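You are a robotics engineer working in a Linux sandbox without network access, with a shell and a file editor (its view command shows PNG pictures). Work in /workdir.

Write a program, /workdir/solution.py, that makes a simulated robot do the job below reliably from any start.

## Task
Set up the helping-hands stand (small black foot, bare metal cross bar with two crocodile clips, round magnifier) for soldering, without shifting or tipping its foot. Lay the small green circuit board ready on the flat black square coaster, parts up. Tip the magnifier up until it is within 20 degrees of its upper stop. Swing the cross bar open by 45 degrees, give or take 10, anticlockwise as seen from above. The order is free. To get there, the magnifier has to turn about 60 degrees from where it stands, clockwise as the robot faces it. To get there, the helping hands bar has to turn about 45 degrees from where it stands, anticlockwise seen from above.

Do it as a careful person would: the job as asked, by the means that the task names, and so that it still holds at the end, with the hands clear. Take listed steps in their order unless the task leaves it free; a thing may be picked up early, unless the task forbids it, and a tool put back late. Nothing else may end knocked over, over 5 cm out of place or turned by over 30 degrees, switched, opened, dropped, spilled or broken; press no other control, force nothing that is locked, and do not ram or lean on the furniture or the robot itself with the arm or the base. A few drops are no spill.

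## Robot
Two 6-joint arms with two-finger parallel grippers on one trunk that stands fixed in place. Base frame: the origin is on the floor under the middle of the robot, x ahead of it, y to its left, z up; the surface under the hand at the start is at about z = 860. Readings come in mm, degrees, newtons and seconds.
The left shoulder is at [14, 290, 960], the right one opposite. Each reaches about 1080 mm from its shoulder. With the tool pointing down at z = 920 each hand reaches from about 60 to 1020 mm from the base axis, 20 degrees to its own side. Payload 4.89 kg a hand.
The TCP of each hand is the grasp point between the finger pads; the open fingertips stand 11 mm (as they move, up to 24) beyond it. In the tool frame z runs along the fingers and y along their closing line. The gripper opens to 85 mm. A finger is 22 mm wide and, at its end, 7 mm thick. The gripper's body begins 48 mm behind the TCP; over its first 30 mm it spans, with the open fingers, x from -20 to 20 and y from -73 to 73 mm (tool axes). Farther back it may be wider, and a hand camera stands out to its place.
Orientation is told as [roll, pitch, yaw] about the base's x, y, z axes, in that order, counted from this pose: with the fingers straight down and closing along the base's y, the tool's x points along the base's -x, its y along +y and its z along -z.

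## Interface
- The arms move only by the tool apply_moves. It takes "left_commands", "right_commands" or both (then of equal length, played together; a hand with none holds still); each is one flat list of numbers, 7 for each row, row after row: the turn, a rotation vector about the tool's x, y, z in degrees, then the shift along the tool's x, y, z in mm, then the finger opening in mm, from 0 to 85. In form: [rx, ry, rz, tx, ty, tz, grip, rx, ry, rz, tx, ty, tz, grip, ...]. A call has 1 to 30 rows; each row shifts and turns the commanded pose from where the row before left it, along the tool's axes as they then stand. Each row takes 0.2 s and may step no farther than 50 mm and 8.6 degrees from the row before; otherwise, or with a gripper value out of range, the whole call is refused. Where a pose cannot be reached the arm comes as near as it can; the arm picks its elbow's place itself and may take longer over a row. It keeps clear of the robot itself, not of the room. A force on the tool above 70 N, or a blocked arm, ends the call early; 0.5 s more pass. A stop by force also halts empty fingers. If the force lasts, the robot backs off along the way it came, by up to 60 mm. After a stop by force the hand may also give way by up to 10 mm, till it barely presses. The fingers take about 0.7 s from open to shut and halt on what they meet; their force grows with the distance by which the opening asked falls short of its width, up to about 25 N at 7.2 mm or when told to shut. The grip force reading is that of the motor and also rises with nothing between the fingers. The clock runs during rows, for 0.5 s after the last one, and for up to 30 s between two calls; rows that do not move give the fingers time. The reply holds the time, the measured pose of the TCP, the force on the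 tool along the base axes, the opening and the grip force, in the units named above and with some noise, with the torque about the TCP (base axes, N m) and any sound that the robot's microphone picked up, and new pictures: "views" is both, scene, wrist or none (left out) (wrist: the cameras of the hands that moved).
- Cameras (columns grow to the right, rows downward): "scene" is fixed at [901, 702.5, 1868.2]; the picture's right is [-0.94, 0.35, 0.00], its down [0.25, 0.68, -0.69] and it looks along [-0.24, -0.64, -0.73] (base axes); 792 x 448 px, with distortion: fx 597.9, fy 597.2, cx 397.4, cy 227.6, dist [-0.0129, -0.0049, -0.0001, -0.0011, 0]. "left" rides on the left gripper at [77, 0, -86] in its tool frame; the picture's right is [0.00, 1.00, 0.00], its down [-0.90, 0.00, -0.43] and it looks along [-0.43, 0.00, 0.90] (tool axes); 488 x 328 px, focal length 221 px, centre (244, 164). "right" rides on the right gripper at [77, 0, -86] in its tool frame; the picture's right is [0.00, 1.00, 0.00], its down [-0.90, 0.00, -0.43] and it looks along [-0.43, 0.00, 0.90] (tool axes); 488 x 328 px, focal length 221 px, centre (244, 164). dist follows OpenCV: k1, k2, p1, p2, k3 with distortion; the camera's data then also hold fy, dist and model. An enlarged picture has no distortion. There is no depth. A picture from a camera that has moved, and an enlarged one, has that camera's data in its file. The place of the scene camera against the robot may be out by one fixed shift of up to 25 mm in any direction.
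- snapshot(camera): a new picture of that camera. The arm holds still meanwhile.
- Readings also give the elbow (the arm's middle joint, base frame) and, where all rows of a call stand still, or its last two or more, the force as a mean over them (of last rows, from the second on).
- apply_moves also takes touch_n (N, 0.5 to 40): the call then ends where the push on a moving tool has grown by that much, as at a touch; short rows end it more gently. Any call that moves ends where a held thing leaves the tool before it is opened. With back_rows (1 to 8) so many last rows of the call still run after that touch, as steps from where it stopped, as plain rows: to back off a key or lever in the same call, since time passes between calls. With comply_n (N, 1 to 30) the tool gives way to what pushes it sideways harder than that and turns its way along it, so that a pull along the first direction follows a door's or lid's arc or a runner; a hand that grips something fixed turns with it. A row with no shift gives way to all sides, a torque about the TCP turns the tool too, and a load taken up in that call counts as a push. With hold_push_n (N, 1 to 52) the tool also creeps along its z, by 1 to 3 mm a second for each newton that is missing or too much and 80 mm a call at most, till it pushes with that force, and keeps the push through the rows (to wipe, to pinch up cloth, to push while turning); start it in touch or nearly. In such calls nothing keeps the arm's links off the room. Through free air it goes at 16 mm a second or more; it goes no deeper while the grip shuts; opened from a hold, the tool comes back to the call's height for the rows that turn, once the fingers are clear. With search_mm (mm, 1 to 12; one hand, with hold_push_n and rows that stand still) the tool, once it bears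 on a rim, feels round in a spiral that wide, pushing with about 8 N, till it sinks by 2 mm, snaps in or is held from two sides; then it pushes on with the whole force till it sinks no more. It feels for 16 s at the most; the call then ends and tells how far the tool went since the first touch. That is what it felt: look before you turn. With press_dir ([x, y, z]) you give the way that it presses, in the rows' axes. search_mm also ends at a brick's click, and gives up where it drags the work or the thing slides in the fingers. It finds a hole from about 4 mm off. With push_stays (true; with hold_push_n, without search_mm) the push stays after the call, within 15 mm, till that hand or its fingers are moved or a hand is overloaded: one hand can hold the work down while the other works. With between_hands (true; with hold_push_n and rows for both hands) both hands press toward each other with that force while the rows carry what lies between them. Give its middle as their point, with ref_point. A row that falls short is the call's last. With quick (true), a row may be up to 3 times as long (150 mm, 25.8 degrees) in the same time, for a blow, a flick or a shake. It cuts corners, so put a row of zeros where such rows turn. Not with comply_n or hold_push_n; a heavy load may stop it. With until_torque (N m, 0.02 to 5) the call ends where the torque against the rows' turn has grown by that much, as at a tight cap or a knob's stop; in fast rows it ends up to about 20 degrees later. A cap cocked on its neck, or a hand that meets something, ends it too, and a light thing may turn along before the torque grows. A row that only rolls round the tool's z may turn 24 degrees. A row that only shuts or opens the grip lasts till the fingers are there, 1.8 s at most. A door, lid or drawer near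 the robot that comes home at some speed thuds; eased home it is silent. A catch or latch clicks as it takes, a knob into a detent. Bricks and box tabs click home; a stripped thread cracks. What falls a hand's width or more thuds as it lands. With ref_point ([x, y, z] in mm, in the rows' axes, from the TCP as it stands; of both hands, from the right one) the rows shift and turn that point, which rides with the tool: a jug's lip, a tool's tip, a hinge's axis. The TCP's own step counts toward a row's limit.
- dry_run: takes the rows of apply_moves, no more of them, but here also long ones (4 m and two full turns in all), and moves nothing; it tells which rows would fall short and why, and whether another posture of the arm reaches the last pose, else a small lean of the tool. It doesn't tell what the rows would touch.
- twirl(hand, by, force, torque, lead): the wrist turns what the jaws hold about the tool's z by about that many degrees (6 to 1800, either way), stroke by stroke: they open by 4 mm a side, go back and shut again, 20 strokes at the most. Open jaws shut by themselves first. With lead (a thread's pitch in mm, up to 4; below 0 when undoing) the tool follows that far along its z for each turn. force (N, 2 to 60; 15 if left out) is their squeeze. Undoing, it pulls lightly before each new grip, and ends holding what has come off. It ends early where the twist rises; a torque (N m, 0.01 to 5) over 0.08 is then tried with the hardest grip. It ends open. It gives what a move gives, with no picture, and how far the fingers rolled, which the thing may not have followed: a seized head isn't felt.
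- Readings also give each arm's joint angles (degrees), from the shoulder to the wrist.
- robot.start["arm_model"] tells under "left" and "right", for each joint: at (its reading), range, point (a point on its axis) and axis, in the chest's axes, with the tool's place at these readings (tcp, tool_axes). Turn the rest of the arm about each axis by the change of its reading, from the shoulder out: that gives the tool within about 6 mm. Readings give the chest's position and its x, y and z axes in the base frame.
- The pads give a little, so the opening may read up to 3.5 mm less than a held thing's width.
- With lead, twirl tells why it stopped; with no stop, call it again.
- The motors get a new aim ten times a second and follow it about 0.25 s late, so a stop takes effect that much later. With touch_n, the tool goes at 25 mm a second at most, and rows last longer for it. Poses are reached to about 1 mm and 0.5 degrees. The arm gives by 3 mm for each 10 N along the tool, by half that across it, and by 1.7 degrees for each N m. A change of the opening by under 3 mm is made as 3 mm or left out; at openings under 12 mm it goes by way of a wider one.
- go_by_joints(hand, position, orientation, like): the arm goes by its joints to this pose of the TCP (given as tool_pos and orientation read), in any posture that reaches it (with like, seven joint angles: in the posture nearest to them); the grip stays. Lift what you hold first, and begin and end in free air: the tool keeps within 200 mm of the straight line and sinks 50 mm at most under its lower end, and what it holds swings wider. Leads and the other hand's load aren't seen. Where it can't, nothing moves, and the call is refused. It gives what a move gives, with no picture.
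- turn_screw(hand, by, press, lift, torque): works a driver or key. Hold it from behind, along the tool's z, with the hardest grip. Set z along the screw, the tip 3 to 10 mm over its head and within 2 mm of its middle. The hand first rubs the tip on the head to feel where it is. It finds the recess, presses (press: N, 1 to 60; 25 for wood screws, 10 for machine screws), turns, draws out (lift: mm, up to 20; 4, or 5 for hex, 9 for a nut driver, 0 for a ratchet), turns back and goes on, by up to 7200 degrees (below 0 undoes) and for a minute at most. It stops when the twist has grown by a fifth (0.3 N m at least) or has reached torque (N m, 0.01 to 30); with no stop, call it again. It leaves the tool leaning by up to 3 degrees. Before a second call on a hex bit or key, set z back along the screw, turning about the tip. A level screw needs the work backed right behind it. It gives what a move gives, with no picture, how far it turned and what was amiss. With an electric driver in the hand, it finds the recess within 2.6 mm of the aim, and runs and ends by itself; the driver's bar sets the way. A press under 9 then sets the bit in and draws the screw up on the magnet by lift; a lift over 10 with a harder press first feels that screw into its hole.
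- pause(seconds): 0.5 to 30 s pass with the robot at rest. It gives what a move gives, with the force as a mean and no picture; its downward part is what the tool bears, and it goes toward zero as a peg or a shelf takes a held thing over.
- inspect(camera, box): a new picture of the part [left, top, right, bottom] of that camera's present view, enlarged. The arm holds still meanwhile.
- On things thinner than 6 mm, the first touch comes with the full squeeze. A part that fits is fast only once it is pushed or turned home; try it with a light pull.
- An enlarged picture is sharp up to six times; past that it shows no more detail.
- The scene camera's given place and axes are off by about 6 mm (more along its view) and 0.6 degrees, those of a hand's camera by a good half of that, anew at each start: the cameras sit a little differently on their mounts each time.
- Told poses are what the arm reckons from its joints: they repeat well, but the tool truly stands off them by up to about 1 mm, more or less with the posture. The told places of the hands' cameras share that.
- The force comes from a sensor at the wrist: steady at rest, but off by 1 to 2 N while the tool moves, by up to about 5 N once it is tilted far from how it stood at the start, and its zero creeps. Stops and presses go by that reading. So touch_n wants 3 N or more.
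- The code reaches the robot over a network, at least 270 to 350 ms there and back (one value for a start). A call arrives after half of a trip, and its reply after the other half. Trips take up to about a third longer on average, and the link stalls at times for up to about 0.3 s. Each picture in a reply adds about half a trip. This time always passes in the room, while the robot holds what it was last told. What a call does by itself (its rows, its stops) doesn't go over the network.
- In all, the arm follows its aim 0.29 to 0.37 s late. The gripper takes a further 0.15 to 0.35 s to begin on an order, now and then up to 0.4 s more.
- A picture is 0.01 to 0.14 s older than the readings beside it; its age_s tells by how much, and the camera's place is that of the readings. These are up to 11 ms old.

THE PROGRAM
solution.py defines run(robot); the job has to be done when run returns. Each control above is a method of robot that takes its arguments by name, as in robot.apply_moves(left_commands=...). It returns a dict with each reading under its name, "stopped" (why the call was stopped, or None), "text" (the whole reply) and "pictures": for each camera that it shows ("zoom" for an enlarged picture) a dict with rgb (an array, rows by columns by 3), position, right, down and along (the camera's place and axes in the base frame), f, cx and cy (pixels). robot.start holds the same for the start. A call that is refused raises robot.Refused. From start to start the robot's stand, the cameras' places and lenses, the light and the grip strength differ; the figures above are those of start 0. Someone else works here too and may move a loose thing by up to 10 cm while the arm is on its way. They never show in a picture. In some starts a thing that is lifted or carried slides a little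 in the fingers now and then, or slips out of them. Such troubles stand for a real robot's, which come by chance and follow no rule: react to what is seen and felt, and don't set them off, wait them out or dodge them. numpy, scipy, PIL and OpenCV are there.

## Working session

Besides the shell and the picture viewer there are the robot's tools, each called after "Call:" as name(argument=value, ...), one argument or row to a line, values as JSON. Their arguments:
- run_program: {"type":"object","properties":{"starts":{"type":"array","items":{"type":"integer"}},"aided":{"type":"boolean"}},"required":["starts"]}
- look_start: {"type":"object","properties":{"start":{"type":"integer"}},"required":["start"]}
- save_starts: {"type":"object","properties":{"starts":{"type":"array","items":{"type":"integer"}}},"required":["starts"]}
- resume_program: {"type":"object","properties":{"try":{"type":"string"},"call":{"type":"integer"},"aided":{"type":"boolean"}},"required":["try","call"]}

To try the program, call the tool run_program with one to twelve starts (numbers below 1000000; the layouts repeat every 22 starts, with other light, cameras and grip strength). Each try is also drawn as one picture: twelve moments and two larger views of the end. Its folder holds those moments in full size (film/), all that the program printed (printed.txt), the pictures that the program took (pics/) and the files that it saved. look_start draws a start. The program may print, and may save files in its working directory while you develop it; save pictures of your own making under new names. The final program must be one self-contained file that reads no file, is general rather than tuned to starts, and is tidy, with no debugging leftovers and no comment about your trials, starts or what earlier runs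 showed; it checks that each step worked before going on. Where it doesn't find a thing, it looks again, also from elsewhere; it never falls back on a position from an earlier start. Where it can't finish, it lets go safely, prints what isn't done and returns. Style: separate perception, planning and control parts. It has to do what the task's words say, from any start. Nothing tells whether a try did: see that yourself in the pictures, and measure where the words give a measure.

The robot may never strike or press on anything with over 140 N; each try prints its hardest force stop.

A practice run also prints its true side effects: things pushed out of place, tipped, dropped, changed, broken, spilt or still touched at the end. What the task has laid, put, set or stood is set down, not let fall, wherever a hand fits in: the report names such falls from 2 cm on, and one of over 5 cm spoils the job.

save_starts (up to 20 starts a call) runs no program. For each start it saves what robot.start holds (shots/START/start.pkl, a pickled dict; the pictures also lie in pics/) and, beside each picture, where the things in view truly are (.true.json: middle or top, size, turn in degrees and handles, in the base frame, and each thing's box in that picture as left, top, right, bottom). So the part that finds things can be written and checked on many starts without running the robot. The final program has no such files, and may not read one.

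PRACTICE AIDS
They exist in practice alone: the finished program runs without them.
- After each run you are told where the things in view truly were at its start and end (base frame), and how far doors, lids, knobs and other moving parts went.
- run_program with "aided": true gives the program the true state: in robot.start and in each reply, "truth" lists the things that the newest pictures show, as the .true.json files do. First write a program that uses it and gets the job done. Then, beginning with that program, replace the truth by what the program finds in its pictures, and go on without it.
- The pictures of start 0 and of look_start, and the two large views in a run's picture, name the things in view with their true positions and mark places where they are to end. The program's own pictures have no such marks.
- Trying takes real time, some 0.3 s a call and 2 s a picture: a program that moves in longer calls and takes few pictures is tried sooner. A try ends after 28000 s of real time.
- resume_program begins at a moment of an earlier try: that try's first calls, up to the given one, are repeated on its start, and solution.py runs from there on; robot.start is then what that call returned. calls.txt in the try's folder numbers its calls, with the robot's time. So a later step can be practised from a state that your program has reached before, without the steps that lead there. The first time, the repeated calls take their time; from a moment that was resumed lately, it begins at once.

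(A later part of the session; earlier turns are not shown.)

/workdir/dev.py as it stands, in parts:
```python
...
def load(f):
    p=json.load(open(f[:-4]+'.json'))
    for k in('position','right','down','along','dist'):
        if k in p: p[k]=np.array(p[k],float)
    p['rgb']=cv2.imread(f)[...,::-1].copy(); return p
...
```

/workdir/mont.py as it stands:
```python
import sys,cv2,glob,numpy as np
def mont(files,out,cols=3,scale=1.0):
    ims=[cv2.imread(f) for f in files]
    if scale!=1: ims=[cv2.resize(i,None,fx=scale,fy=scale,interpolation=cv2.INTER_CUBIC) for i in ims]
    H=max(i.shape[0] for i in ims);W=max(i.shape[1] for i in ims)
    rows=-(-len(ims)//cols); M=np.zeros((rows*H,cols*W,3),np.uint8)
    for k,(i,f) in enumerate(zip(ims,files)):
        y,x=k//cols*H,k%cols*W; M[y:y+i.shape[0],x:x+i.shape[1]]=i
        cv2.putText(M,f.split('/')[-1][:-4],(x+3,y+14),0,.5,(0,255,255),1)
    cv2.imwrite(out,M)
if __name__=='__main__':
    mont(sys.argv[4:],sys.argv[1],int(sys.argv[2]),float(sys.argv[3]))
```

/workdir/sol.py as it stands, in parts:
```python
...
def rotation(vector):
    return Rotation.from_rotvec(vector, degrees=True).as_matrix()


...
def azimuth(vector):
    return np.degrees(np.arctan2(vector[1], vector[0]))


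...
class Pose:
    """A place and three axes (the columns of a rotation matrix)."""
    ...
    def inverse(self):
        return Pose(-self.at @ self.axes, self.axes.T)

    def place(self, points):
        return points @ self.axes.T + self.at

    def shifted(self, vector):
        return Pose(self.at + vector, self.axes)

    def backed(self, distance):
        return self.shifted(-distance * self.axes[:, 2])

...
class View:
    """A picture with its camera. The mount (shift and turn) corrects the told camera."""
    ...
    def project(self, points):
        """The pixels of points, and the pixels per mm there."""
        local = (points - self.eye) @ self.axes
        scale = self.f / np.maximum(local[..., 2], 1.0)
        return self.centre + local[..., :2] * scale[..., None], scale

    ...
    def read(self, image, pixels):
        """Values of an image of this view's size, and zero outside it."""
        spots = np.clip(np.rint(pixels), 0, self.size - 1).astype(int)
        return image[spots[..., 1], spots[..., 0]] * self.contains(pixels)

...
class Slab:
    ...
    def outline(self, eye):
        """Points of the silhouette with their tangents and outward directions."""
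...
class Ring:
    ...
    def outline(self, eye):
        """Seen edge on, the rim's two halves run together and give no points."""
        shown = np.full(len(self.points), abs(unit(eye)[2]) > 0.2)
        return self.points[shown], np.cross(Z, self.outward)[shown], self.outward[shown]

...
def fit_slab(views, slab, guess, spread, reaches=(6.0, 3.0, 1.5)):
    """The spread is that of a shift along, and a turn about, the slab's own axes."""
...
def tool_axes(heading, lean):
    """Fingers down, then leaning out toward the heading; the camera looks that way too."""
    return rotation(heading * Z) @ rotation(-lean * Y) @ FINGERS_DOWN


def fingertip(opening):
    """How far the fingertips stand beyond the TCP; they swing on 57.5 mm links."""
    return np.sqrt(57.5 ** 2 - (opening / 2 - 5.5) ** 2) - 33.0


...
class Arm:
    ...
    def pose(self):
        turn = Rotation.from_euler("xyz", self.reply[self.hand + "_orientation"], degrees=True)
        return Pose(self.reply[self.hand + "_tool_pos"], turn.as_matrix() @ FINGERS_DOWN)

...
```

```bash
cd /workdir && sed -n 378,680p sol.py
```

```text
        if len(keys) > 10:
            features.append((view, np.array([key.pt for key in keys]), codes))
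    pairs = []
    for (a, a_pixels, a_codes), (b, b_pixels, b_codes) in itertools.combinations(features, 2):
        good = [best for best, rival in cv2.BFMatcher().knnMatch(a_codes, b_codes, k=2)
                if best.distance < 0.7 * rival.distance]
        if len(good) >= 8 and np.linalg.norm(a.eye - b.eye) > 30:
            here, there = a_pixels[[m.queryIdx for m in good]], b_pixels[[m.trainIdx for m in good]]
            on_hand = np.linalg.norm(here - there, axis=1) < 2
            keep = (np.abs(ray_gaps(a, b, here, there)) < 10) & ~on_hand
            pairs.append((a, b, here[keep], there[keep]))
    return pairs


def calibrate(views, mount, stand=None):
    """Find the mount at which the views agree with each other and with the stand's shape."""
    pairs = match_features([view for view in views if not view.enlarged])
    close = [view for view in views if view.enlarged]
    state = np.r_[mount, stand or []]
    for tolerance in (3.0, 1.2):
        matches = match_edges(close, Stand(*state[6:]).parts(), 1.5) if stand else []

        def errors(trial):
            for view in views:
                view.remount(trial[:6])
            parts = Stand(*trial[6:]).parts() if stand else []
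            return np.concatenate([softened(ray_gaps(*pair) / 0.35, tolerance) for pair in pairs]
                                  + [0.5 * softened(e.errors(parts), tolerance) for e in matches]
                                  + [trial[:6] / MOUNT_SPREAD])

        state = least_squares(errors, state, ftol=1e-5).x
        errors(state)
    return state[:6]


# ---------------------------------------------------------------------------
# Perception: finding the things
# ---------------------------------------------------------------------------

CELL = 2.5
FLAT = (6.0, 6.0, 0.3, 0.1, 0.1, 8.0)
LOOSE = (6.0, 6.0, 4.0, 3.0, 3.0, 8.0)


def search_slab(views, slab, middle, extent, count):
    """The likeliest level poses of a slab round a point, from the views seen as from above."""
    steps = np.arange(-extent, extent + CELL, CELL)
    grid = middle + steps[:, None, None] * X + steps[None, :, None] * Y
    maps = []
    for view in views:
        pixels, _ = view.project(grid + Z * slab.half[2])
        rgb, shown = view.colours(pixels), view.contains(pixels)
        maps.append([np.float32(test(rgb) * shown) for test in (slab.figure, slab.ground)])
    span = int(np.hypot(*slab.half[:2]) / CELL) + 6
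    cells = CELL * np.arange(-span, span + 1)
    patch = cells[:, None, None] * X + cells[None, :, None] * Y
    yaws = np.arange(0.0, 180.0 if slab is BOARD else 90.0, 7.5)
    scores = []
    for yaw in yaws:
        beyond = (np.abs(patch @ rotation(yaw * Z)) - slab.half)[..., :2].max(axis=-1)
        inner, border = (np.float32(mask / mask.sum())
                         for mask in (beyond < -1, (beyond > 1.5) & (beyond < 8)))
        each = [cv2.filter2D(figure, -1, inner) * cv2.filter2D(ground, -1, border)
                for figure, ground in maps]
        scores.append(np.sort(each, axis=0)[-2:].mean(axis=0))
    best, turn = np.max(scores, axis=0), np.argmax(scores, axis=0)
    poses = []
    while len(poses) < count and best.max() > 0.35:
        cell = np.unravel_index(best.argmax(), best.shape)
        poses.append(Pose(grid[cell], rotation(yaws[turn[cell]] * Z)))
        best[np.linalg.norm(grid - grid[cell], axis=-1) < slab.half[1]] = 0
    return poses


def find_slab(views, slab, middle, extent, spread):
    """The pose of the board or the coaster near a point, or None."""
    fits = [fit_slab(views, slab, guess, spread)
            for guess in search_slab(views, slab, middle, extent, 3)]
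    pose, support = max(fits, key=lambda found: found[1], default=(None, 0.0))
    return pose if support > 0.5 else None


def search_lens(views, foot):
    """The likeliest angles of the bar (in the base frame) and the lens over a foot."""
    headings, lenses = np.arange(-180.0, 180.0, 3.0), np.arange(LENS_STOPS[0], LENS_STOPS[1] + 1, 3.0)
    rims = np.array([Stand(0, 0, 0, 0, 0, lens).rim().place(RIM.points[::2]) for lens in lenses])
    points = np.array([rims @ rotation(heading * Z).T for heading in headings]) + foot
    score = np.zeros(points.shape[:2])
    for view in views:
        pixels, scale = view.project(points)
        width = float(np.clip(RIM.tube * np.median(scale), 1.0, 12.0))
        disc = cv2.getStructuringElement(cv2.MORPH_ELLIPSE, (2 * int(2 * width) + 1,) * 2)
        streaks = ramp(cv2.morphologyEx(view.rgb[..., 0], cv2.MORPH_TOPHAT, disc), 10.0, 45.0)
        streaks = cv2.GaussianBlur(streaks, (0, 0), width) - cv2.GaussianBlur(streaks, (0, 0), 4 * width)
        score += view.read(streaks, pixels).mean(axis=-1)
    angles = []
    for _ in range(3):
        i, j = np.unravel_index(score.argmax(), score.shape)
        angles.append((headings[i], lenses[j]))
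        score[np.ix_(abs(wrapped(headings - headings[i])) < 8, abs(lenses - lenses[j]) < 8)] = -1
    return angles


def is_stand(support):
    return support[0] > 0.3 and support[1] > 0.42


def find_stand(views, middle, extent, yaw=None):
    """The stand near a point on the bench, or None. A known yaw tells the foot's sides apart."""
    fits = []
    for foot in search_slab(views, FOOT, middle + Z * FOOT.half[2], extent, 6):
        under = foot.at - Z * FOOT.half[2]
        for heading, lens in search_lens(views, under):
            near = heading if yaw is None else yaw
            side = near + wrapped(azimuth(foot.axes[:, 0]) - near, 90.0)
            fits.append(fit_stand(views, Stand(*under, side, wrapped(heading - side), lens)))
    stand, support = max(fits, key=lambda found: found[1].prod(), default=(None, (0.0, 0.0)))
    return stand if is_stand(support) else None


class Room:
    """How much room there is round points: low down, as much as bare mat shows behind them."""

    LOW = 85.0

    def __init__(self, views, stand, flat_things):
        self.bench, self.maps = stand.z, []
        for view in views:
            bare = np.uint8(is_mat(view.rgb) > 0.5)
            for points in flat_things:
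                pixels, _ = view.project(points)
                if np.abs(pixels).max() < 2000:
                    cv2.fillConvexPoly(bare, cv2.convexHull(np.int32(pixels)), 1)
            self.maps.append((view, cv2.distanceTransform(bare, cv2.DIST_L2, 3)))
        top, rim = stand.top(), stand.rim().place(RIM.points[::8])
        self.rods = [(top.place(rod[:3]), top.place(rod[3:6]), rod[6]) for rod in STAND_RODS]
        self.rods += [(a, b, 3.0) for a, b in zip(rim, np.roll(rim, 1, axis=0))]

    def off_clutter(self, points):
        room = np.zeros(len(points))
        for view, distances in self.maps:
            pixels, scale = view.project(points)
            room = np.maximum(room, view.read(distances, pixels) / scale)
        return room

    def off_stand(self, points):
        room = np.full(len(points), np.inf)
        for start, end, radius in self.rods:
            share = np.clip((points - start) @ (end - start) / np.sum((end - start) ** 2), 0, 1)
            nearest = start + share[:, None] * (end - start)
            room = np.minimum(room, np.linalg.norm(points - nearest, axis=1) - radius)
        return room

    def crowding(self, points):
        """A cost that grows as the points come near the stand or the clutter."""
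        low = points[points[:, 2] < self.bench + self.LOW]
        return (np.sum(ramp(self.off_clutter(low), 8.0, 0.0) ** 2)
                + 20 * np.sum(ramp(self.off_stand(points), 18.0, 0.0) ** 2))


# ---------------------------------------------------------------------------
# Planning
# ---------------------------------------------------------------------------

SHOULDER = np.array([14.0, 290.0, 960.0])
BENCH = np.array([700.0, 50.0, 860.0])      # the middle of the part of the bench in reach
CAMERA_AT = np.array([77.0, 0.0, -86.0])
CAMERA_ALONG = unit(np.array([-0.43, 0.0, 0.9]))
OPEN = 85.0
SAFE_HEIGHT = 205.0                         # over the bench: clear of the raised magnifier

LENS_AIM, LENS_LEAST = 61.0, 54.0
BAR_SWING, BAR_SLACK = 45.0, 6.0
RIM_OPENING, FACE_OPENING, BOARD_OPENING = 72.0, 30.0, 68.0
HOVER = 45.0
CARRY_HEIGHTS = (28.0, 40.0)


def tool_axes(heading, lean):
    """Fingers down, then leaning out toward the heading; the camera looks that way too."""
    return rotation(heading * Z) @ rotation(-lean * Y) @ FINGERS_DOWN


def fingertip(opening):
    """How far the fingertips stand beyond the TCP; they swing on 57.5 mm links."""
    return np.sqrt(57.5 ** 2 - (opening / 2 - 5.5) ** 2) - 33.0


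def hand_points(opening):
    """Points on the fingers, knuckles, body and camera, in the tool frame."""
    half, tip = opening / 2, fingertip(opening)
    profile = [(half, tip), (half + 7, tip), (half + 8, tip - 12), (half + 10, tip - 24),
               (half + 16, tip - 36), (half + 30, tip - 50), (half / 2 + 45, tip - 65), (70, -70)]
    points = [(x, side * y, z) for y, z in profile for side in (-1, 1) for x in (-11, 0, 11)]
    points += [(x, y, z) for x in (-38, 38) for y in (-25, 0, 25) for z in (-70, -100, -130)]
    points += [(x, y, z) for x in (60, 100) for y in (-25, 0, 25) for z in (-78, -110)]
    return np.array(points, float)


def survey_poses(wide):
    """High poses from which the camera sees the bench, each from another side."""
    if wide:
        poses = ((-140, 300, 10, 15), (-20, 240, -25, 20), (-180, 0, 0, 5), (-60, -140, -20, 15))
    else:
        poses = ((-70, 130, -12, 12), (0, 90, -65, 10), (-60, -20, -10, 22), (-50, -80, 25, 8))
    return [Pose(BENCH + [x, y, 315.0], tool_axes(heading, lean)) for x, y, heading, lean in poses]


def view_poses(target, distance, swing, lean):
    """Poses that aim the camera at a target, the later ones easier to reach."""
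    for extra in (0, 6, 12, 20):
        axes = tool_axes(azimuth(target - SHOULDER) + swing, lean + extra)
        yield Pose(target - axes @ (CAMERA_AT + distance * CAMERA_ALONG), axes)


def routes(start, goal, bench):
    """Ways to a goal over the top of things, the later ones drawn in toward the shoulder."""
    for inward in (0.0, 30.0, 70.0):
        route = []
        for pose in (start, goal):
            short = bench + SAFE_HEIGHT - pose.at[2]
            if short > 0:
                high = pose.backed(short / max(-pose.axes[2, 2], 0.6))
                route.append(high.shifted(inward * unit((SHOULDER - high.at) * [1, 1, 0])))
        yield route + [goal]


def grip_on_rim(back, closing, distance):
    """A tool pose in the rim's frame, from the way back along the tool and its closing line."""
    return Pose(distance * back, np.c_[np.cross(back, closing), closing, -back])


def edge_grips():
    """Across the magnifier's rim, from its front."""
    return [grip_on_rim(rotation(angle * Y) @ X, -Y, -3.0) for angle in (35, 40, 30, 48)]


def face_grips():
    """On the two faces of the magnifier's rim."""
    return [grip_on_rim(rotation(-angle * Z) @ X, Z, 18.0) for angle in (50, 56, 44, 62)]


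def tipping_path(stand, grip):
    """The grip's arc about the magnifier's hinge, bearing lightly down on the foot."""
    count = max(2, int(abs(LENS_AIM - stand.lens) / 3))
    arc = [stand._replace(lens=lens).rim() @ grip for lens in np.linspace(stand.lens, LENS_AIM, count + 1)]
    return [pose.shifted(-2.0 * Z) for pose in arc] + arc[-1:]


def swinging_path(stand, grip, bar):
    """The grip's arc about the bar's axis, pressing the foot down so that it cannot turn.

    The arm is a spring, so the press is an aim below the grip. It leans toward the axis,
    as the magnifier's hinge stands over the foot's edge, and it makes up for the arm's sag.
    """
    def pressed(angle, share):
        turned = stand._replace(bar=angle)
        pose = turned.rim() @ grip
        sag = rotation(0.6 * share * unit(np.cross(Z, pose.at - SHOULDER)))
        return Pose(pose.at + share * turned.top().axes @ [0.0, -2.0, -10.0], sag @ pose.axes)

    count = max(1, int(np.ceil(abs(bar - stand.bar) / 7)))
    return ([pressed(stand.bar, 0.5)] + [pressed(a, 1.0) for a in np.linspace(stand.bar, bar, count + 1)]
            + [pressed(bar, share) for share in (1.0, 0.5, 0.0)])


def board_grips(board, room):
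    """Tool poses in the board's frame that take it by its long edges, the best first."""
    toward = azimuth(board.at - SHOULDER)
    width = 2 * BOARD.half[1]
    ranked = []
    for heading, lean, along in itertools.product((0, 180), (8, 16, 26), (0, -10, 10, -20, 20)):
        axes = tool_axes(heading, lean)
        tips = np.array([along, 0.0, 0.3 + 11 * np.sin(np.radians(lean)) - BOARD_RISE])
        grip = Pose(tips, axes).backed(fingertip(width))
        pose = board @ grip
        descent = [pose.shifted(height * Z).place(hand_points(BOARD_OPENING)) for height in (2, 12, 24, 36)]
        aside = abs(wrapped(azimuth(-pose.axes[:, 0]) - toward))
        ranked.append((room.crowding(np.vstack(descent)) + aside / 6 + lean / 2 + abs(along) / 3, grip))
    return [grip for _, grip in sorted(ranked, key=lambda entry: entry[0])]


def board_goals(board, coaster):
    """The board square on the middle of the coaster, the least turned first."""
    goals = [coaster @ Pose((COASTER.half[2] + BOARD_RISE) * Z, rotation(90.0 * k * Z)) for k in range(4)]
    return sorted(goals, key=lambda goal: goal.gap(board)[1])


def carry_path(board, goal, grip, room):
    """Tool poses that take the board low over the bench, over bare mat where there is any."""
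    edge = BOARD.outline(Z)[0][::3]
    load = np.vstack([edge, edge / 2, edge / 2 + BOARD_PARTS * Z, grip.place(hand_points(2 * BOARD.half[1]))])
    across = np.cross(Z, unit(goal.at - board.at))
    ranked = []
    for height, share, twist, aside in itertools.product(
            CARRY_HEIGHTS, (0.35, 0.5, 0.65), (0.0, 0.5, 1.0), range(-120, 121, 15)):
        via = Pose(board.toward(goal, share).at + aside * across, board.toward(goal, twist).axes)
        path = [pose.shifted(height * Z) for pose in (board, via, goal)]
        swept = [a.toward(b, k / 6) for a, b in zip(path, path[1:]) for k in range(6)]
        under = np.vstack([pose.place(edge) for pose in swept]) - height * Z
        cost = (room.crowding(np.vstack([pose.place(load) for pose in swept]))
                + 0.2 * room.crowding(under) + abs(aside) / 10 + height / 4)
        ranked.append((cost, [pose @ grip for pose in path]))
```

```bash
cd /workdir && ls runs/015_start4/pics | tr '\n' ' ' | head -c 3000; echo; sed -n 85,135p runs/015_start4/calls.txt | cut -c1-200
```

```text
000_left.json 000_left.png 000_right.json 000_right.png 000_scene.json 000_scene.png 004_left.json 004_left.png 008_left.json 008_left.png 012_left.json 012_left.png 015_left.json 015_left.png 019_left.json 019_left.png 020_zoom.json 020_zoom.png 022_zoom.json 022_zoom.png 025_left.json 025_left.png 026_zoom.json 026_zoom.png 027_zoom.json 027_zoom.png 031_left.json 031_left.png 032_zoom.json 032_zoom.png 033_zoom.json 033_zoom.png 037_left.json 037_left.png 038_zoom.json 038_zoom.png 039_zoom.json 039_zoom.png 043_left.json 043_left.png 057_left.json 057_left.png 058_zoom.json 058_zoom.png 059_zoom.json 059_zoom.png 062_left.json 062_left.png 063_zoom.json 063_zoom.png 065_zoom.json 065_zoom.png 068_left.json 068_left.png 069_zoom.json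 069_zoom.png 070_zoom.json 070_zoom.png 074_left.json 074_left.png 075_zoom.json 075_zoom.png 076_zoom.json 076_zoom.png 080_left.json 080_left.png 084_left.json 084_left.png 088_left.json 088_left.png 092_left.json 092_left.png 095_left.json 095_left.png 103_left.json 103_left.png 111_left.json 111_left.png 115_left.json 115_left.png 118_left.json 118_left.png 121_left.json 121_left.png 125_left.json 125_left.png 132_left.json 132_left.png 140_left.json 140_left.png 144_left.json 144_left.png 147_left.json 147_left.png 150_left.json 150_left.png 154_left.json 154_left.png 167_left.json 167_left.png 168_zoom.json 168_zoom.png 169_zoom.json 169_zoom.png 172_left.json 172_left.png 173_zoom.json 173_zoom.png 174_zoom.json 174_zoom.png 177_left.json 177_left.png 178_zoom.json 178_zoom.png 179_zoom.json 179_zoom.png 183_left.json 183_left.png 184_zoom.json 184_zoom.png 185_zoom.json 185_zoom.png 
85 123.0 s snapshot
86 125.1 s apply_moves
87 127.2 s apply_moves
88 128.8 s apply_moves
89 130.5 s apply_moves
90 130.8 s dry_run
91 134.2 s apply_moves
92 134.5 s snapshot
93 135.0 s dry_run
94 137.8 s apply_moves
95 138.1 s snapshot
96 138.7 s dry_run
97 141.3 s apply_moves
98 141.6 s snapshot
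99 142.1 s dry_run
100 144.5 s apply_moves
101 144.8 s snapshot
102 145.5 s dry_run
103 148.1 s apply_moves
104 150.0 s snapshot
105 153.0 s apply_moves
106 154.6 s apply_moves
107 156.2 s apply_moves
108 157.8 s apply_moves
109 159.9 s apply_moves
110 160.2 s snapshot
111 162.6 s apply_moves
112 164.2 s apply_moves
113 166.0 s apply_moves
114 167.8 s apply_moves
115 168.1 s dry_run
116 171.4 s apply_moves
117 171.8 s snapshot
118 172.2 s dry_run
119 175.0 s apply_moves
120 175.3 s snapshot
121 175.9 s dry_run
122 178.5 s apply_moves
123 178.8 s snapshot
124 179.3 s dry_run
125 181.7 s apply_moves
126 182.0 s snapshot
127 182.6 s dry_run
128 184.8 s apply_moves
129 185.1 s snapshot
130 189.7 s apply_moves
131 191.1 s apply_moves
132 192.4 s apply_moves
133 194.0 s apply_moves
134 195.6 s apply_moves
135 198.9 s apply_moves
```

```bash
cd /workdir && python3 - <<'E'
import json
t=json.load(open('shots/4/pics/000_scene.true.json'))
for x in (t if isinstance(t,list) else t.get('things',t)):
    if any(k in x['name'] for k in('coaster','board','helping','magn')): print(x)
E
cd runs/015_start4/pics && python3 /workdir/mont.py /workdir/v/m.png 3 1.0 095_left.png 103_left.png 111_left.png 115_left.png 118_left.png 125_left.png 132_left.png 140_left.png 147_left.png
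```

```text
{'name': 'green circuit board', 'centre': [725.0, -130.0, 867.0], 'size': [80.0, 55.0, 15.0], 'yaw': -90.0, 'tilt': 0, 'foot_top_z': [860.0, 875.0], 'box': [327, 249, 368, 290]}
{'name': 'circuit board coaster', 'centre': [871.0, 53.0, 861.0], 'size': [92.0, 92.0, 3.0], 'yaw': -57.0, 'tilt': 0, 'foot_top_z': [860.0, 863.0], 'box': [219, 346, 307, 426]}
{'name': 'magnifier', 'centre': [850.0, -32.0, 992.0], 'moves': 'turns', 'axis': [0.99, -0.14, 0.0], 'pivot': [846.0, -62.0, 964.0], 'now': -0.0, 'shut_open': [-40.0, 70.0], 'box': [247, 257, 274, 291]}
{'name': 'helping hands bar', 'centre': [842.0, -81.0, 942.0], 'moves': 'turns', 'axis': [0.0, 0.0, 1.0], 'pivot': [842.0, -89.0, 938.0], 'now': 0.0, 'shut_open': [-90.0, 90.0], 'box': [263, 239, 278, 292]}
```

View /workdir/v/m.png

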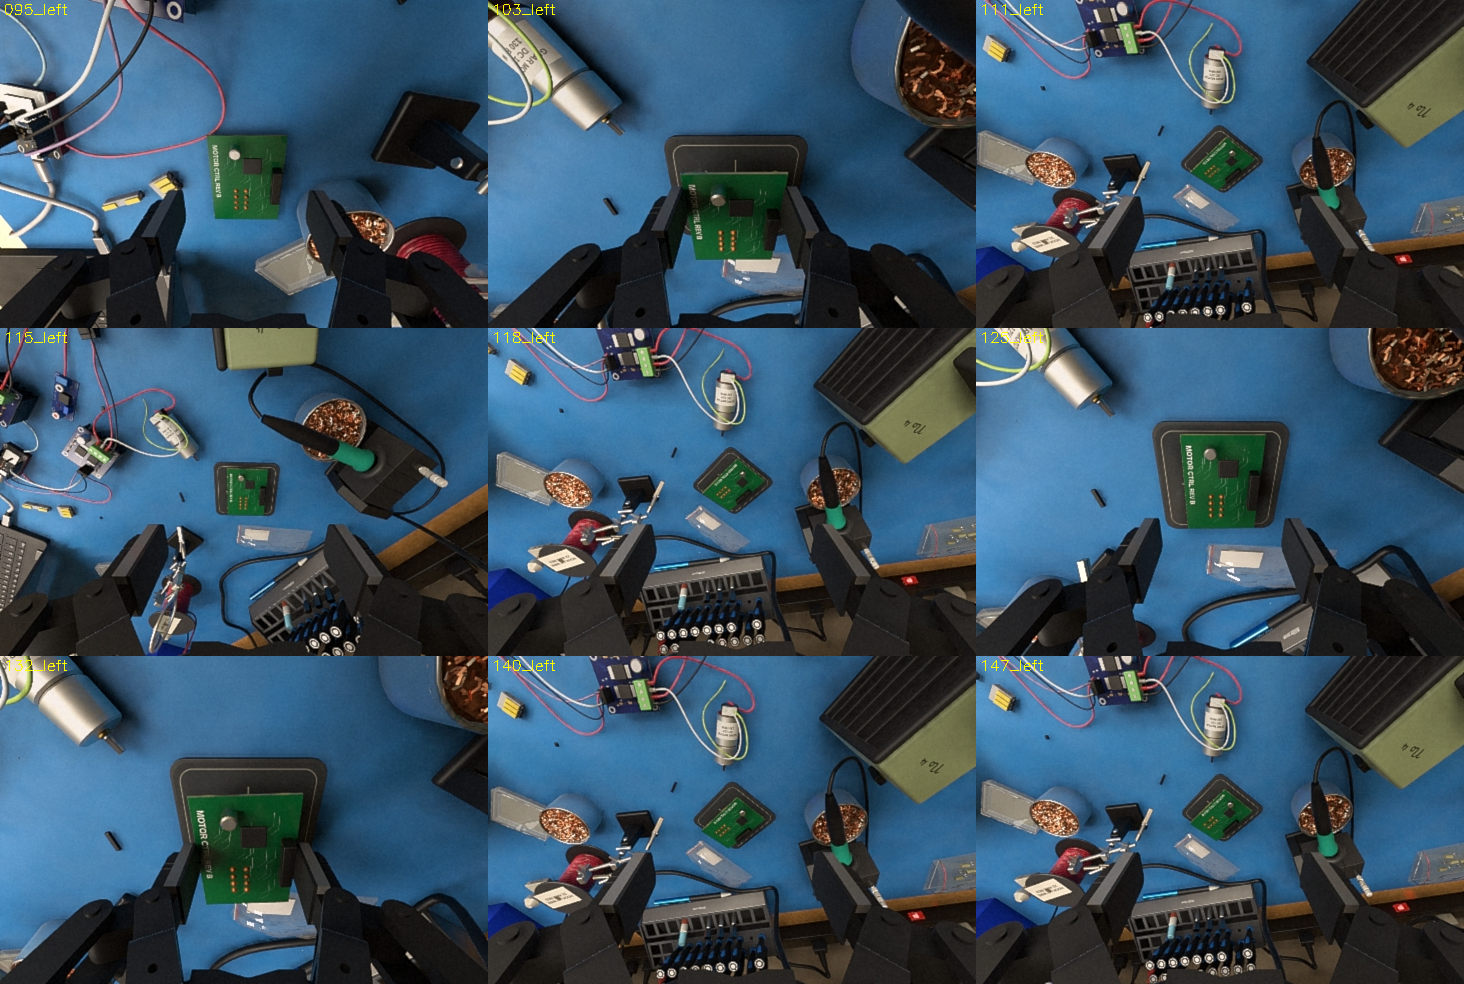

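```bash
cd /workdir && cat runs/015_start4/pics/103_left.json; cat > t11.py <<'E'
import sol,json,numpy as np,cv2
from sol import *
from PIL import Image
np.set_printoptions(precision=1,suppress=True)
mount=np.array([-1.76, 3.13, 2.28, 0.25, 0.11, -0.01])
def load(n):
    j=json.load(open(f'runs/015_start4/pics/{n}_left.json'));j['rgb']=np.array(Image.open(f'runs/015_start4/pics/{n}_left.png').convert('RGB'))
    return j
for n in('103','132'):
    p=load(n);print({k:v for k,v in p.items() if k!='rgb'}.keys())
E
python3 t11.py
```

```text
{"position": [810.5, 143.0, 984.9], "right": [0.8411, 0.5409, -0.0059], "down": [0.4559, -0.703, 0.5457], "along": [0.2911, -0.4617, -0.8379], "f": 221.3, "cx": 244.0, "cy": 164.0, "age_s": 0.044}dict_keys(['position', 'right', 'down', 'along', 'f', 'cx', 'cy', 'age_s'])
dict_keys(['position', 'right', 'down', 'along', 'f', 'cx', 'cy', 'age_s'])
```

```bash
cd /workdir && cat >> t11.py <<'E'
def fm(x): return '%s yaw %.1f pitch %.1f roll %.1f'%(x.at,azimuth(x.axes[:,0]),np.degrees(np.arcsin(x.axes[2,0])),np.degrees(np.arcsin(x.axes[2,1])))
coaster=Pose([870.5,51.4,859.6],rotation(32.9*Z))
for n,along in(('103',20),('132',0)):
    v=View(load(n),mount)
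    cam=Pose(CAMERA_AT,np.array([[0,1,0],[-.9,0,-.43],[-.43,0,.9]]).T);cam.axes=Rotation.from_matrix(cam.axes).as_matrix()
    tool=v.told@cam.inverse()
    grip=Pose([along,0,0.3+11*np.sin(np.radians(8))-BOARD_RISE],tool_axes(0,8)).backed(fingertip(54.5))
    e=tool@grip.inverse();print('expected',fm(e))
    for sp in((8,1,4,1,6,1),(8,1,.3,.3,6,1),(8,1,.3,.3,.3,1)):
        for re in((12.,5.,2.,1.5),(6.,3.,1.5)):
            h,s=fit_slab([v],BOARD,e,sp,re);print(sp,re,fm(h),(e.inverse()@h).at,round(s,2))
    c,s=fit_slab([v],COASTER,coaster,FLAT);print('coaster',fm(c),s)
    for d in(8,20,40,70):
      for a in (0,90,180,270):
        g=coaster.shifted(rotation(a*Z)@X*d);c,s=fit_slab([v],COASTER,g,FLAT);print('   off',d,a,round(c.gap(g)[0],1),round(s,2),end='')
      print()
    im=v.raw.copy();im=cv2.resize(im,None,fx=3,fy=3,interpolation=cv2.INTER_CUBIC)
    for pose,col in((e,(255,0,0)),):
        px,_=v.project(pose.place(BOARD.outline(pose.inverse().place(v.eye))[0]))
        for q in px: cv2.circle(im,tuple(np.int32((q+.5)*3)),2,col,-1)
    Image.fromarray(im[300:900,400:1100]).save(f'v/h{n}.png')
E
python3 t11.py; python3 mont.py v/m.png 2 1.0 v/h103.png v/h132.png
```

```text
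dict_keys(['position', 'right', 'down', 'along', 'f', 'cx', 'cy', 'age_s'])
dict_keys(['position', 'right', 'down', 'along', 'f', 'cx', 'cy', 'age_s'])
expected [848.1  83.6 891.8] yaw -57.3 pitch -0.5 roll -0.3
(8, 1, 4, 1, 6, 1) (12.0, 5.0, 2.0, 1.5) [860.4  64.  908.2] yaw -57.5 pitch -35.0 roll 0.1 [23.  -0.3 16.6] 0.33
(8, 1, 4, 1, 6, 1) (6.0, 3.0, 1.5) [853.1  73.9 898.7] yaw -56.3 pitch -18.8 roll -0.2 [10.8 -1.   7. ] 0.16
(8, 1, 0.3, 0.3, 6, 1) (12.0, 5.0, 2.0, 1.5) [870.8  52.5 891.5] yaw -59.0 pitch -37.1 roll -0.7 [38.4  2.3 -0. ] 0.14
(8, 1, 0.3, 0.3, 6, 1) (6.0, 3.0, 1.5) [850.9  78.5 892.2] yaw -57.8 pitch -5.0 roll -0.3 [ 5.8 -0.4  0.4] 0.23
(8, 1, 0.3, 0.3, 0.3, 1) (12.0, 5.0, 2.0, 1.5) [846.9  72.6 891.8] yaw -59.6 pitch -0.5 roll -0.4 [ 8.6 -6.9 -0. ] 0.2
(8, 1, 0.3, 0.3, 0.3, 1) (6.0, 3.0, 1.5) [849.   81.3 891.8] yaw -56.9 pitch -0.6 roll -0.3 [ 2.5 -0.4  0. ] 0.2
coaster [870.   51.5 859.9] yaw 33.2 pitch 0.0 roll 0.0 0.484375
   off 8 0 4.4 0.28   off 8 90 7.9 0.48   off 8 180 7.5 0.48   off 8 270 8.1 0.48
   off 20 0 9.8 0.09   off 20 90 10.0 0.02   off 20 180 32.0 0.12   off 20 270 4.7 0.09
   off 40 0 4.2 0.14   off 40 90 0.0 0.0   off 40 180 8.9 0.05   off 40 270 3.3 0.06
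   off 70 0 11.7 0.06   off 70 90 3.6 0.08   off 70 180 15.1 0.06   off 70 270 6.3 0.06
expected [870.2  49.3 891.1] yaw -57.1 pitch 0.0 roll -0.1
(8, 1, 4, 1, 6, 1) (12.0, 5.0, 2.0, 1.5) [865.5  52.4 897.4] yaw -55.0 pitch -5.1 roll -0.4 [-5.2 -2.3  6.3] 0.7
(8, 1, 4, 1, 6, 1) (6.0, 3.0, 1.5) [870.4  49.2 890.1] yaw -56.0 pitch -0.5 roll -1.3 [ 0.1  0.1 -1. ] 0.86
(8, 1, 0.3, 0.3, 6, 1) (12.0, 5.0, 2.0, 1.5) [870.2  49.4 890.4] yaw -55.9 pitch -0.6 roll -0.6 [-0.1  0.  -0.7] 0.86
(8, 1, 0.3, 0.3, 6, 1) (6.0, 3.0, 1.5) [870.2  49.4 890.4] yaw -55.9 pitch -0.6 roll -0.6 [-0.1  0.  -0.7] 0.86
(8, 1, 0.3, 0.3, 0.3, 1) (12.0, 5.0, 2.0, 1.5) [870.3  49.3 890.3] yaw -55.9 pitch -0.5 roll -0.6 [ 0.   0.  -0.8] 0.84
(8, 1, 0.3, 0.3, 0.3, 1) (6.0, 3.0, 1.5) [870.3  49.3 890.3] yaw -55.9 pitch -0.5 roll -0.6 [ 0.   0.  -0.8] 0.84
coaster [870.1  51.6 860. ] yaw 32.9 pitch 0.0 roll 0.0 0.59375
   off 8 0 5.9 0.23   off 8 90 7.8 0.59   off 8 180 7.6 0.59   off 8 270 7.1 0.31
   off 20 0 2.7 0.05   off 20 90 0.5 0.02   off 20 180 10.6 0.19   off 20 270 4.7 0.11
   off 40 0 4.9 0.11   off 40 90 0.0 0.0   off 40 180 20.3 0.03   off 40 270 3.9 0.11
   off 70 0 0.0 0.0   off 70 90 0.0 0.0   off 70 180 0.7 0.02   off 70 270 5.7 0.03
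```

View /workdir/v/m.png

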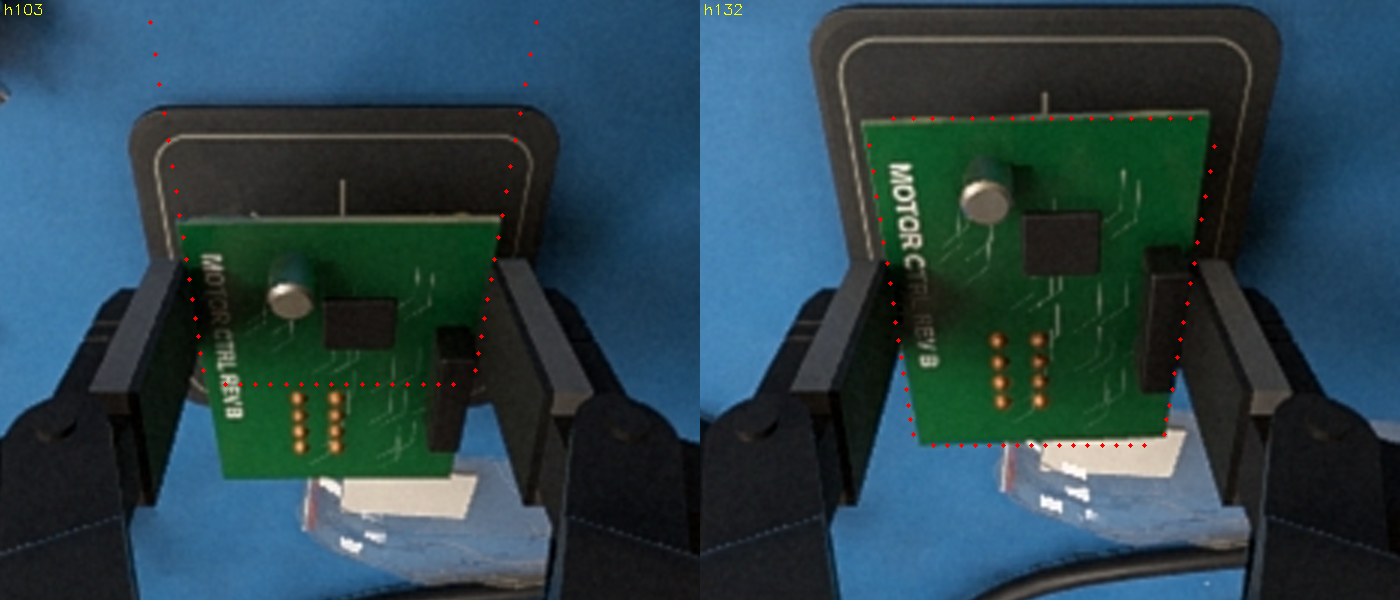

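```bash
cd /workdir && cat > t12.py <<'E'
exec(open('t11.py').read().split("for n,along in")[0])
for n,along in(('103',-20),('132',0)):
    v=View(load(n),mount)
    cam=Pose(CAMERA_AT,np.array([[0,1,0],[-.9,0,-.43],[-.43,0,.9]]).T);cam.axes=Rotation.from_matrix(cam.axes).as_matrix()
    tool=v.told@cam.inverse()
    grip=Pose([along,0,0.3+11*np.sin(np.radians(8))-BOARD_RISE],tool_axes(0,8)).backed(fingertip(54.5))
    e=tool@grip.inverse();print('expected',fm(e))
    for sp in((8,1,4,1,6,1),(8,1,.3,.3,6,1),(8,.5,.5,.3,8,1)):
      for re in((12.,5.,2.,1.5),(6.,3.,1.5)):
        print(sp,re,end=': ')
        for dx,dp in((0,0),(5,0),(-5,0),(10,0),(-10,0),(0,10),(0,-10)):
            h,s=fit_slab([v],BOARD,e@Pose([dx,0,0],rotation(dp*Y)),sp,re);r=e.inverse()@h;print('(%.1f %.1f p%.0f s%.2f)'%(r.at[0],r.at[2],np.degrees(np.arcsin(r.axes[2,0])),s),end=' ')
        print()
E
python3 t12.py
```

```text
dict_keys(['position', 'right', 'down', 'along', 'f', 'cx', 'cy', 'age_s'])
dict_keys(['position', 'right', 'down', 'along', 'f', 'cx', 'cy', 'age_s'])
expected [869.7  49.9 891.5] yaw -57.3 pitch -0.5 roll -0.3
(8, 1, 4, 1, 6, 1) (12.0, 5.0, 2.0, 1.5): (-1.4 -1.4 p-4 s0.83) (-1.3 -1.4 p-4 s0.83) (-1.3 -1.4 p-4 s0.84) (-1.4 -1.4 p-4 s0.84) (-1.3 -1.4 p-4 s0.84) (-1.4 -1.4 p-4 s0.83) (-1.3 -1.5 p-4 s0.81) 
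(8, 1, 4, 1, 6, 1) (6.0, 3.0, 1.5): (-1.4 -1.4 p-4 s0.81) (0.5 1.3 p4 s0.56) (-1.3 -1.4 p-4 s0.84) (14.5 -2.2 p-4 s0.42) (-1.4 -1.4 p-4 s0.84) (-1.4 -1.4 p-4 s0.83) (0.5 1.3 p4 s0.56) 
(8, 1, 0.3, 0.3, 6, 1) (12.0, 5.0, 2.0, 1.5): (-2.2 -0.5 p-5 s0.77) (-2.2 -0.6 p-5 s0.78) (-2.2 -0.5 p-5 s0.78) (-2.2 -0.6 p-5 s0.78) (-2.3 -0.5 p-5 s0.77) (-2.3 -0.4 p-5 s0.77) (-2.0 -0.7 p-4 s0.80) 
(8, 1, 0.3, 0.3, 6, 1) (6.0, 3.0, 1.5): (-2.3 -0.5 p-5 s0.78) (1.6 0.2 p4 s0.53) (-2.2 -0.5 p-5 s0.78) (12.4 -0.9 p-4 s0.28) (-2.2 -0.5 p-5 s0.78) (-2.4 -0.4 p-5 s0.77) (1.4 0.4 p4 s0.52) 
(8, 0.5, 0.5, 0.3, 8, 1) (12.0, 5.0, 2.0, 1.5): (-1.9 -0.9 p-4 s0.83) (-1.9 -0.9 p-4 s0.81) (-1.9 -0.9 p-4 s0.83) (-1.9 -0.9 p-4 s0.81) (-1.9 -0.8 p-4 s0.81) (-2.0 -0.8 p-4 s0.80) (-1.8 -1.0 p-4 s0.83) 
(8, 0.5, 0.5, 0.3, 8, 1) (6.0, 3.0, 1.5): (-1.9 -0.9 p-4 s0.81) (1.2 0.6 p4 s0.55) (-1.9 -0.9 p-4 s0.81) (13.2 -1.5 p-3 s0.34) (-1.9 -0.9 p-4 s0.81) (-1.9 -0.8 p-4 s0.83) (1.1 0.7 p4 s0.53) 
expected [870.2  49.3 891.1] yaw -57.1 pitch 0.0 roll -0.1
(8, 1, 4, 1, 6, 1) (12.0, 5.0, 2.0, 1.5): (-5.2 6.3 p-5 s0.70) (-5.2 6.3 p-5 s0.70) (-5.2 6.3 p-5 s0.69) (-5.2 6.3 p-5 s0.70) (-20.3 10.3 p5 s0.69) (-5.3 6.3 p-5 s0.70) (-5.2 6.3 p-5 s0.70) 
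(8, 1, 4, 1, 6, 1) (6.0, 3.0, 1.5): (0.1 -1.0 p-1 s0.86) (0.1 -1.0 p-1 s0.86) (0.1 -0.9 p-1 s0.86) (13.8 -1.3 p-1 s0.39) (0.1 -0.9 p-1 s0.86) (0.1 -0.9 p-1 s0.86) (0.5 2.4 p6 s0.64) 
(8, 1, 0.3, 0.3, 6, 1) (12.0, 5.0, 2.0, 1.5): (-0.1 -0.7 p-1 s0.86) (-0.1 -0.7 p-1 s0.86) (-0.1 -0.7 p-1 s0.86) (-0.1 -0.7 p-1 s0.86) (-16.4 0.3 p18 s0.44) (-0.0 -0.7 p-1 s0.86) (-0.1 -0.7 p-1 s0.86) 
(8, 1, 0.3, 0.3, 6, 1) (6.0, 3.0, 1.5): (-0.1 -0.7 p-1 s0.86) (-0.1 -0.7 p-1 s0.86) (-0.1 -0.7 p-1 s0.86) (12.8 -0.8 p-1 s0.36) (-0.1 -0.7 p-1 s0.86) (-0.0 -0.7 p-1 s0.86) (1.9 0.6 p9 s0.52) 
(8, 0.5, 0.5, 0.3, 8, 1) (12.0, 5.0, 2.0, 1.5): (0.1 -0.9 p-1 s0.86) (0.0 -0.8 p-1 s0.86) (0.0 -0.8 p-1 s0.86) (0.1 -0.9 p-1 s0.86) (-16.5 0.7 p17 s0.50) (0.1 -0.9 p-1 s0.86) (0.0 -0.9 p-1 s0.86) 
(8, 0.5, 0.5, 0.3, 8, 1) (6.0, 3.0, 1.5): (0.1 -0.9 p-1 s0.86) (0.1 -0.9 p-1 s0.86) (0.1 -0.9 p-1 s0.86) (13.4 -1.1 p-1 s0.36) (0.0 -0.8 p-1 s0.86) (0.1 -0.9 p-1 s0.86) (1.8 0.8 p8 s0.48) 
```

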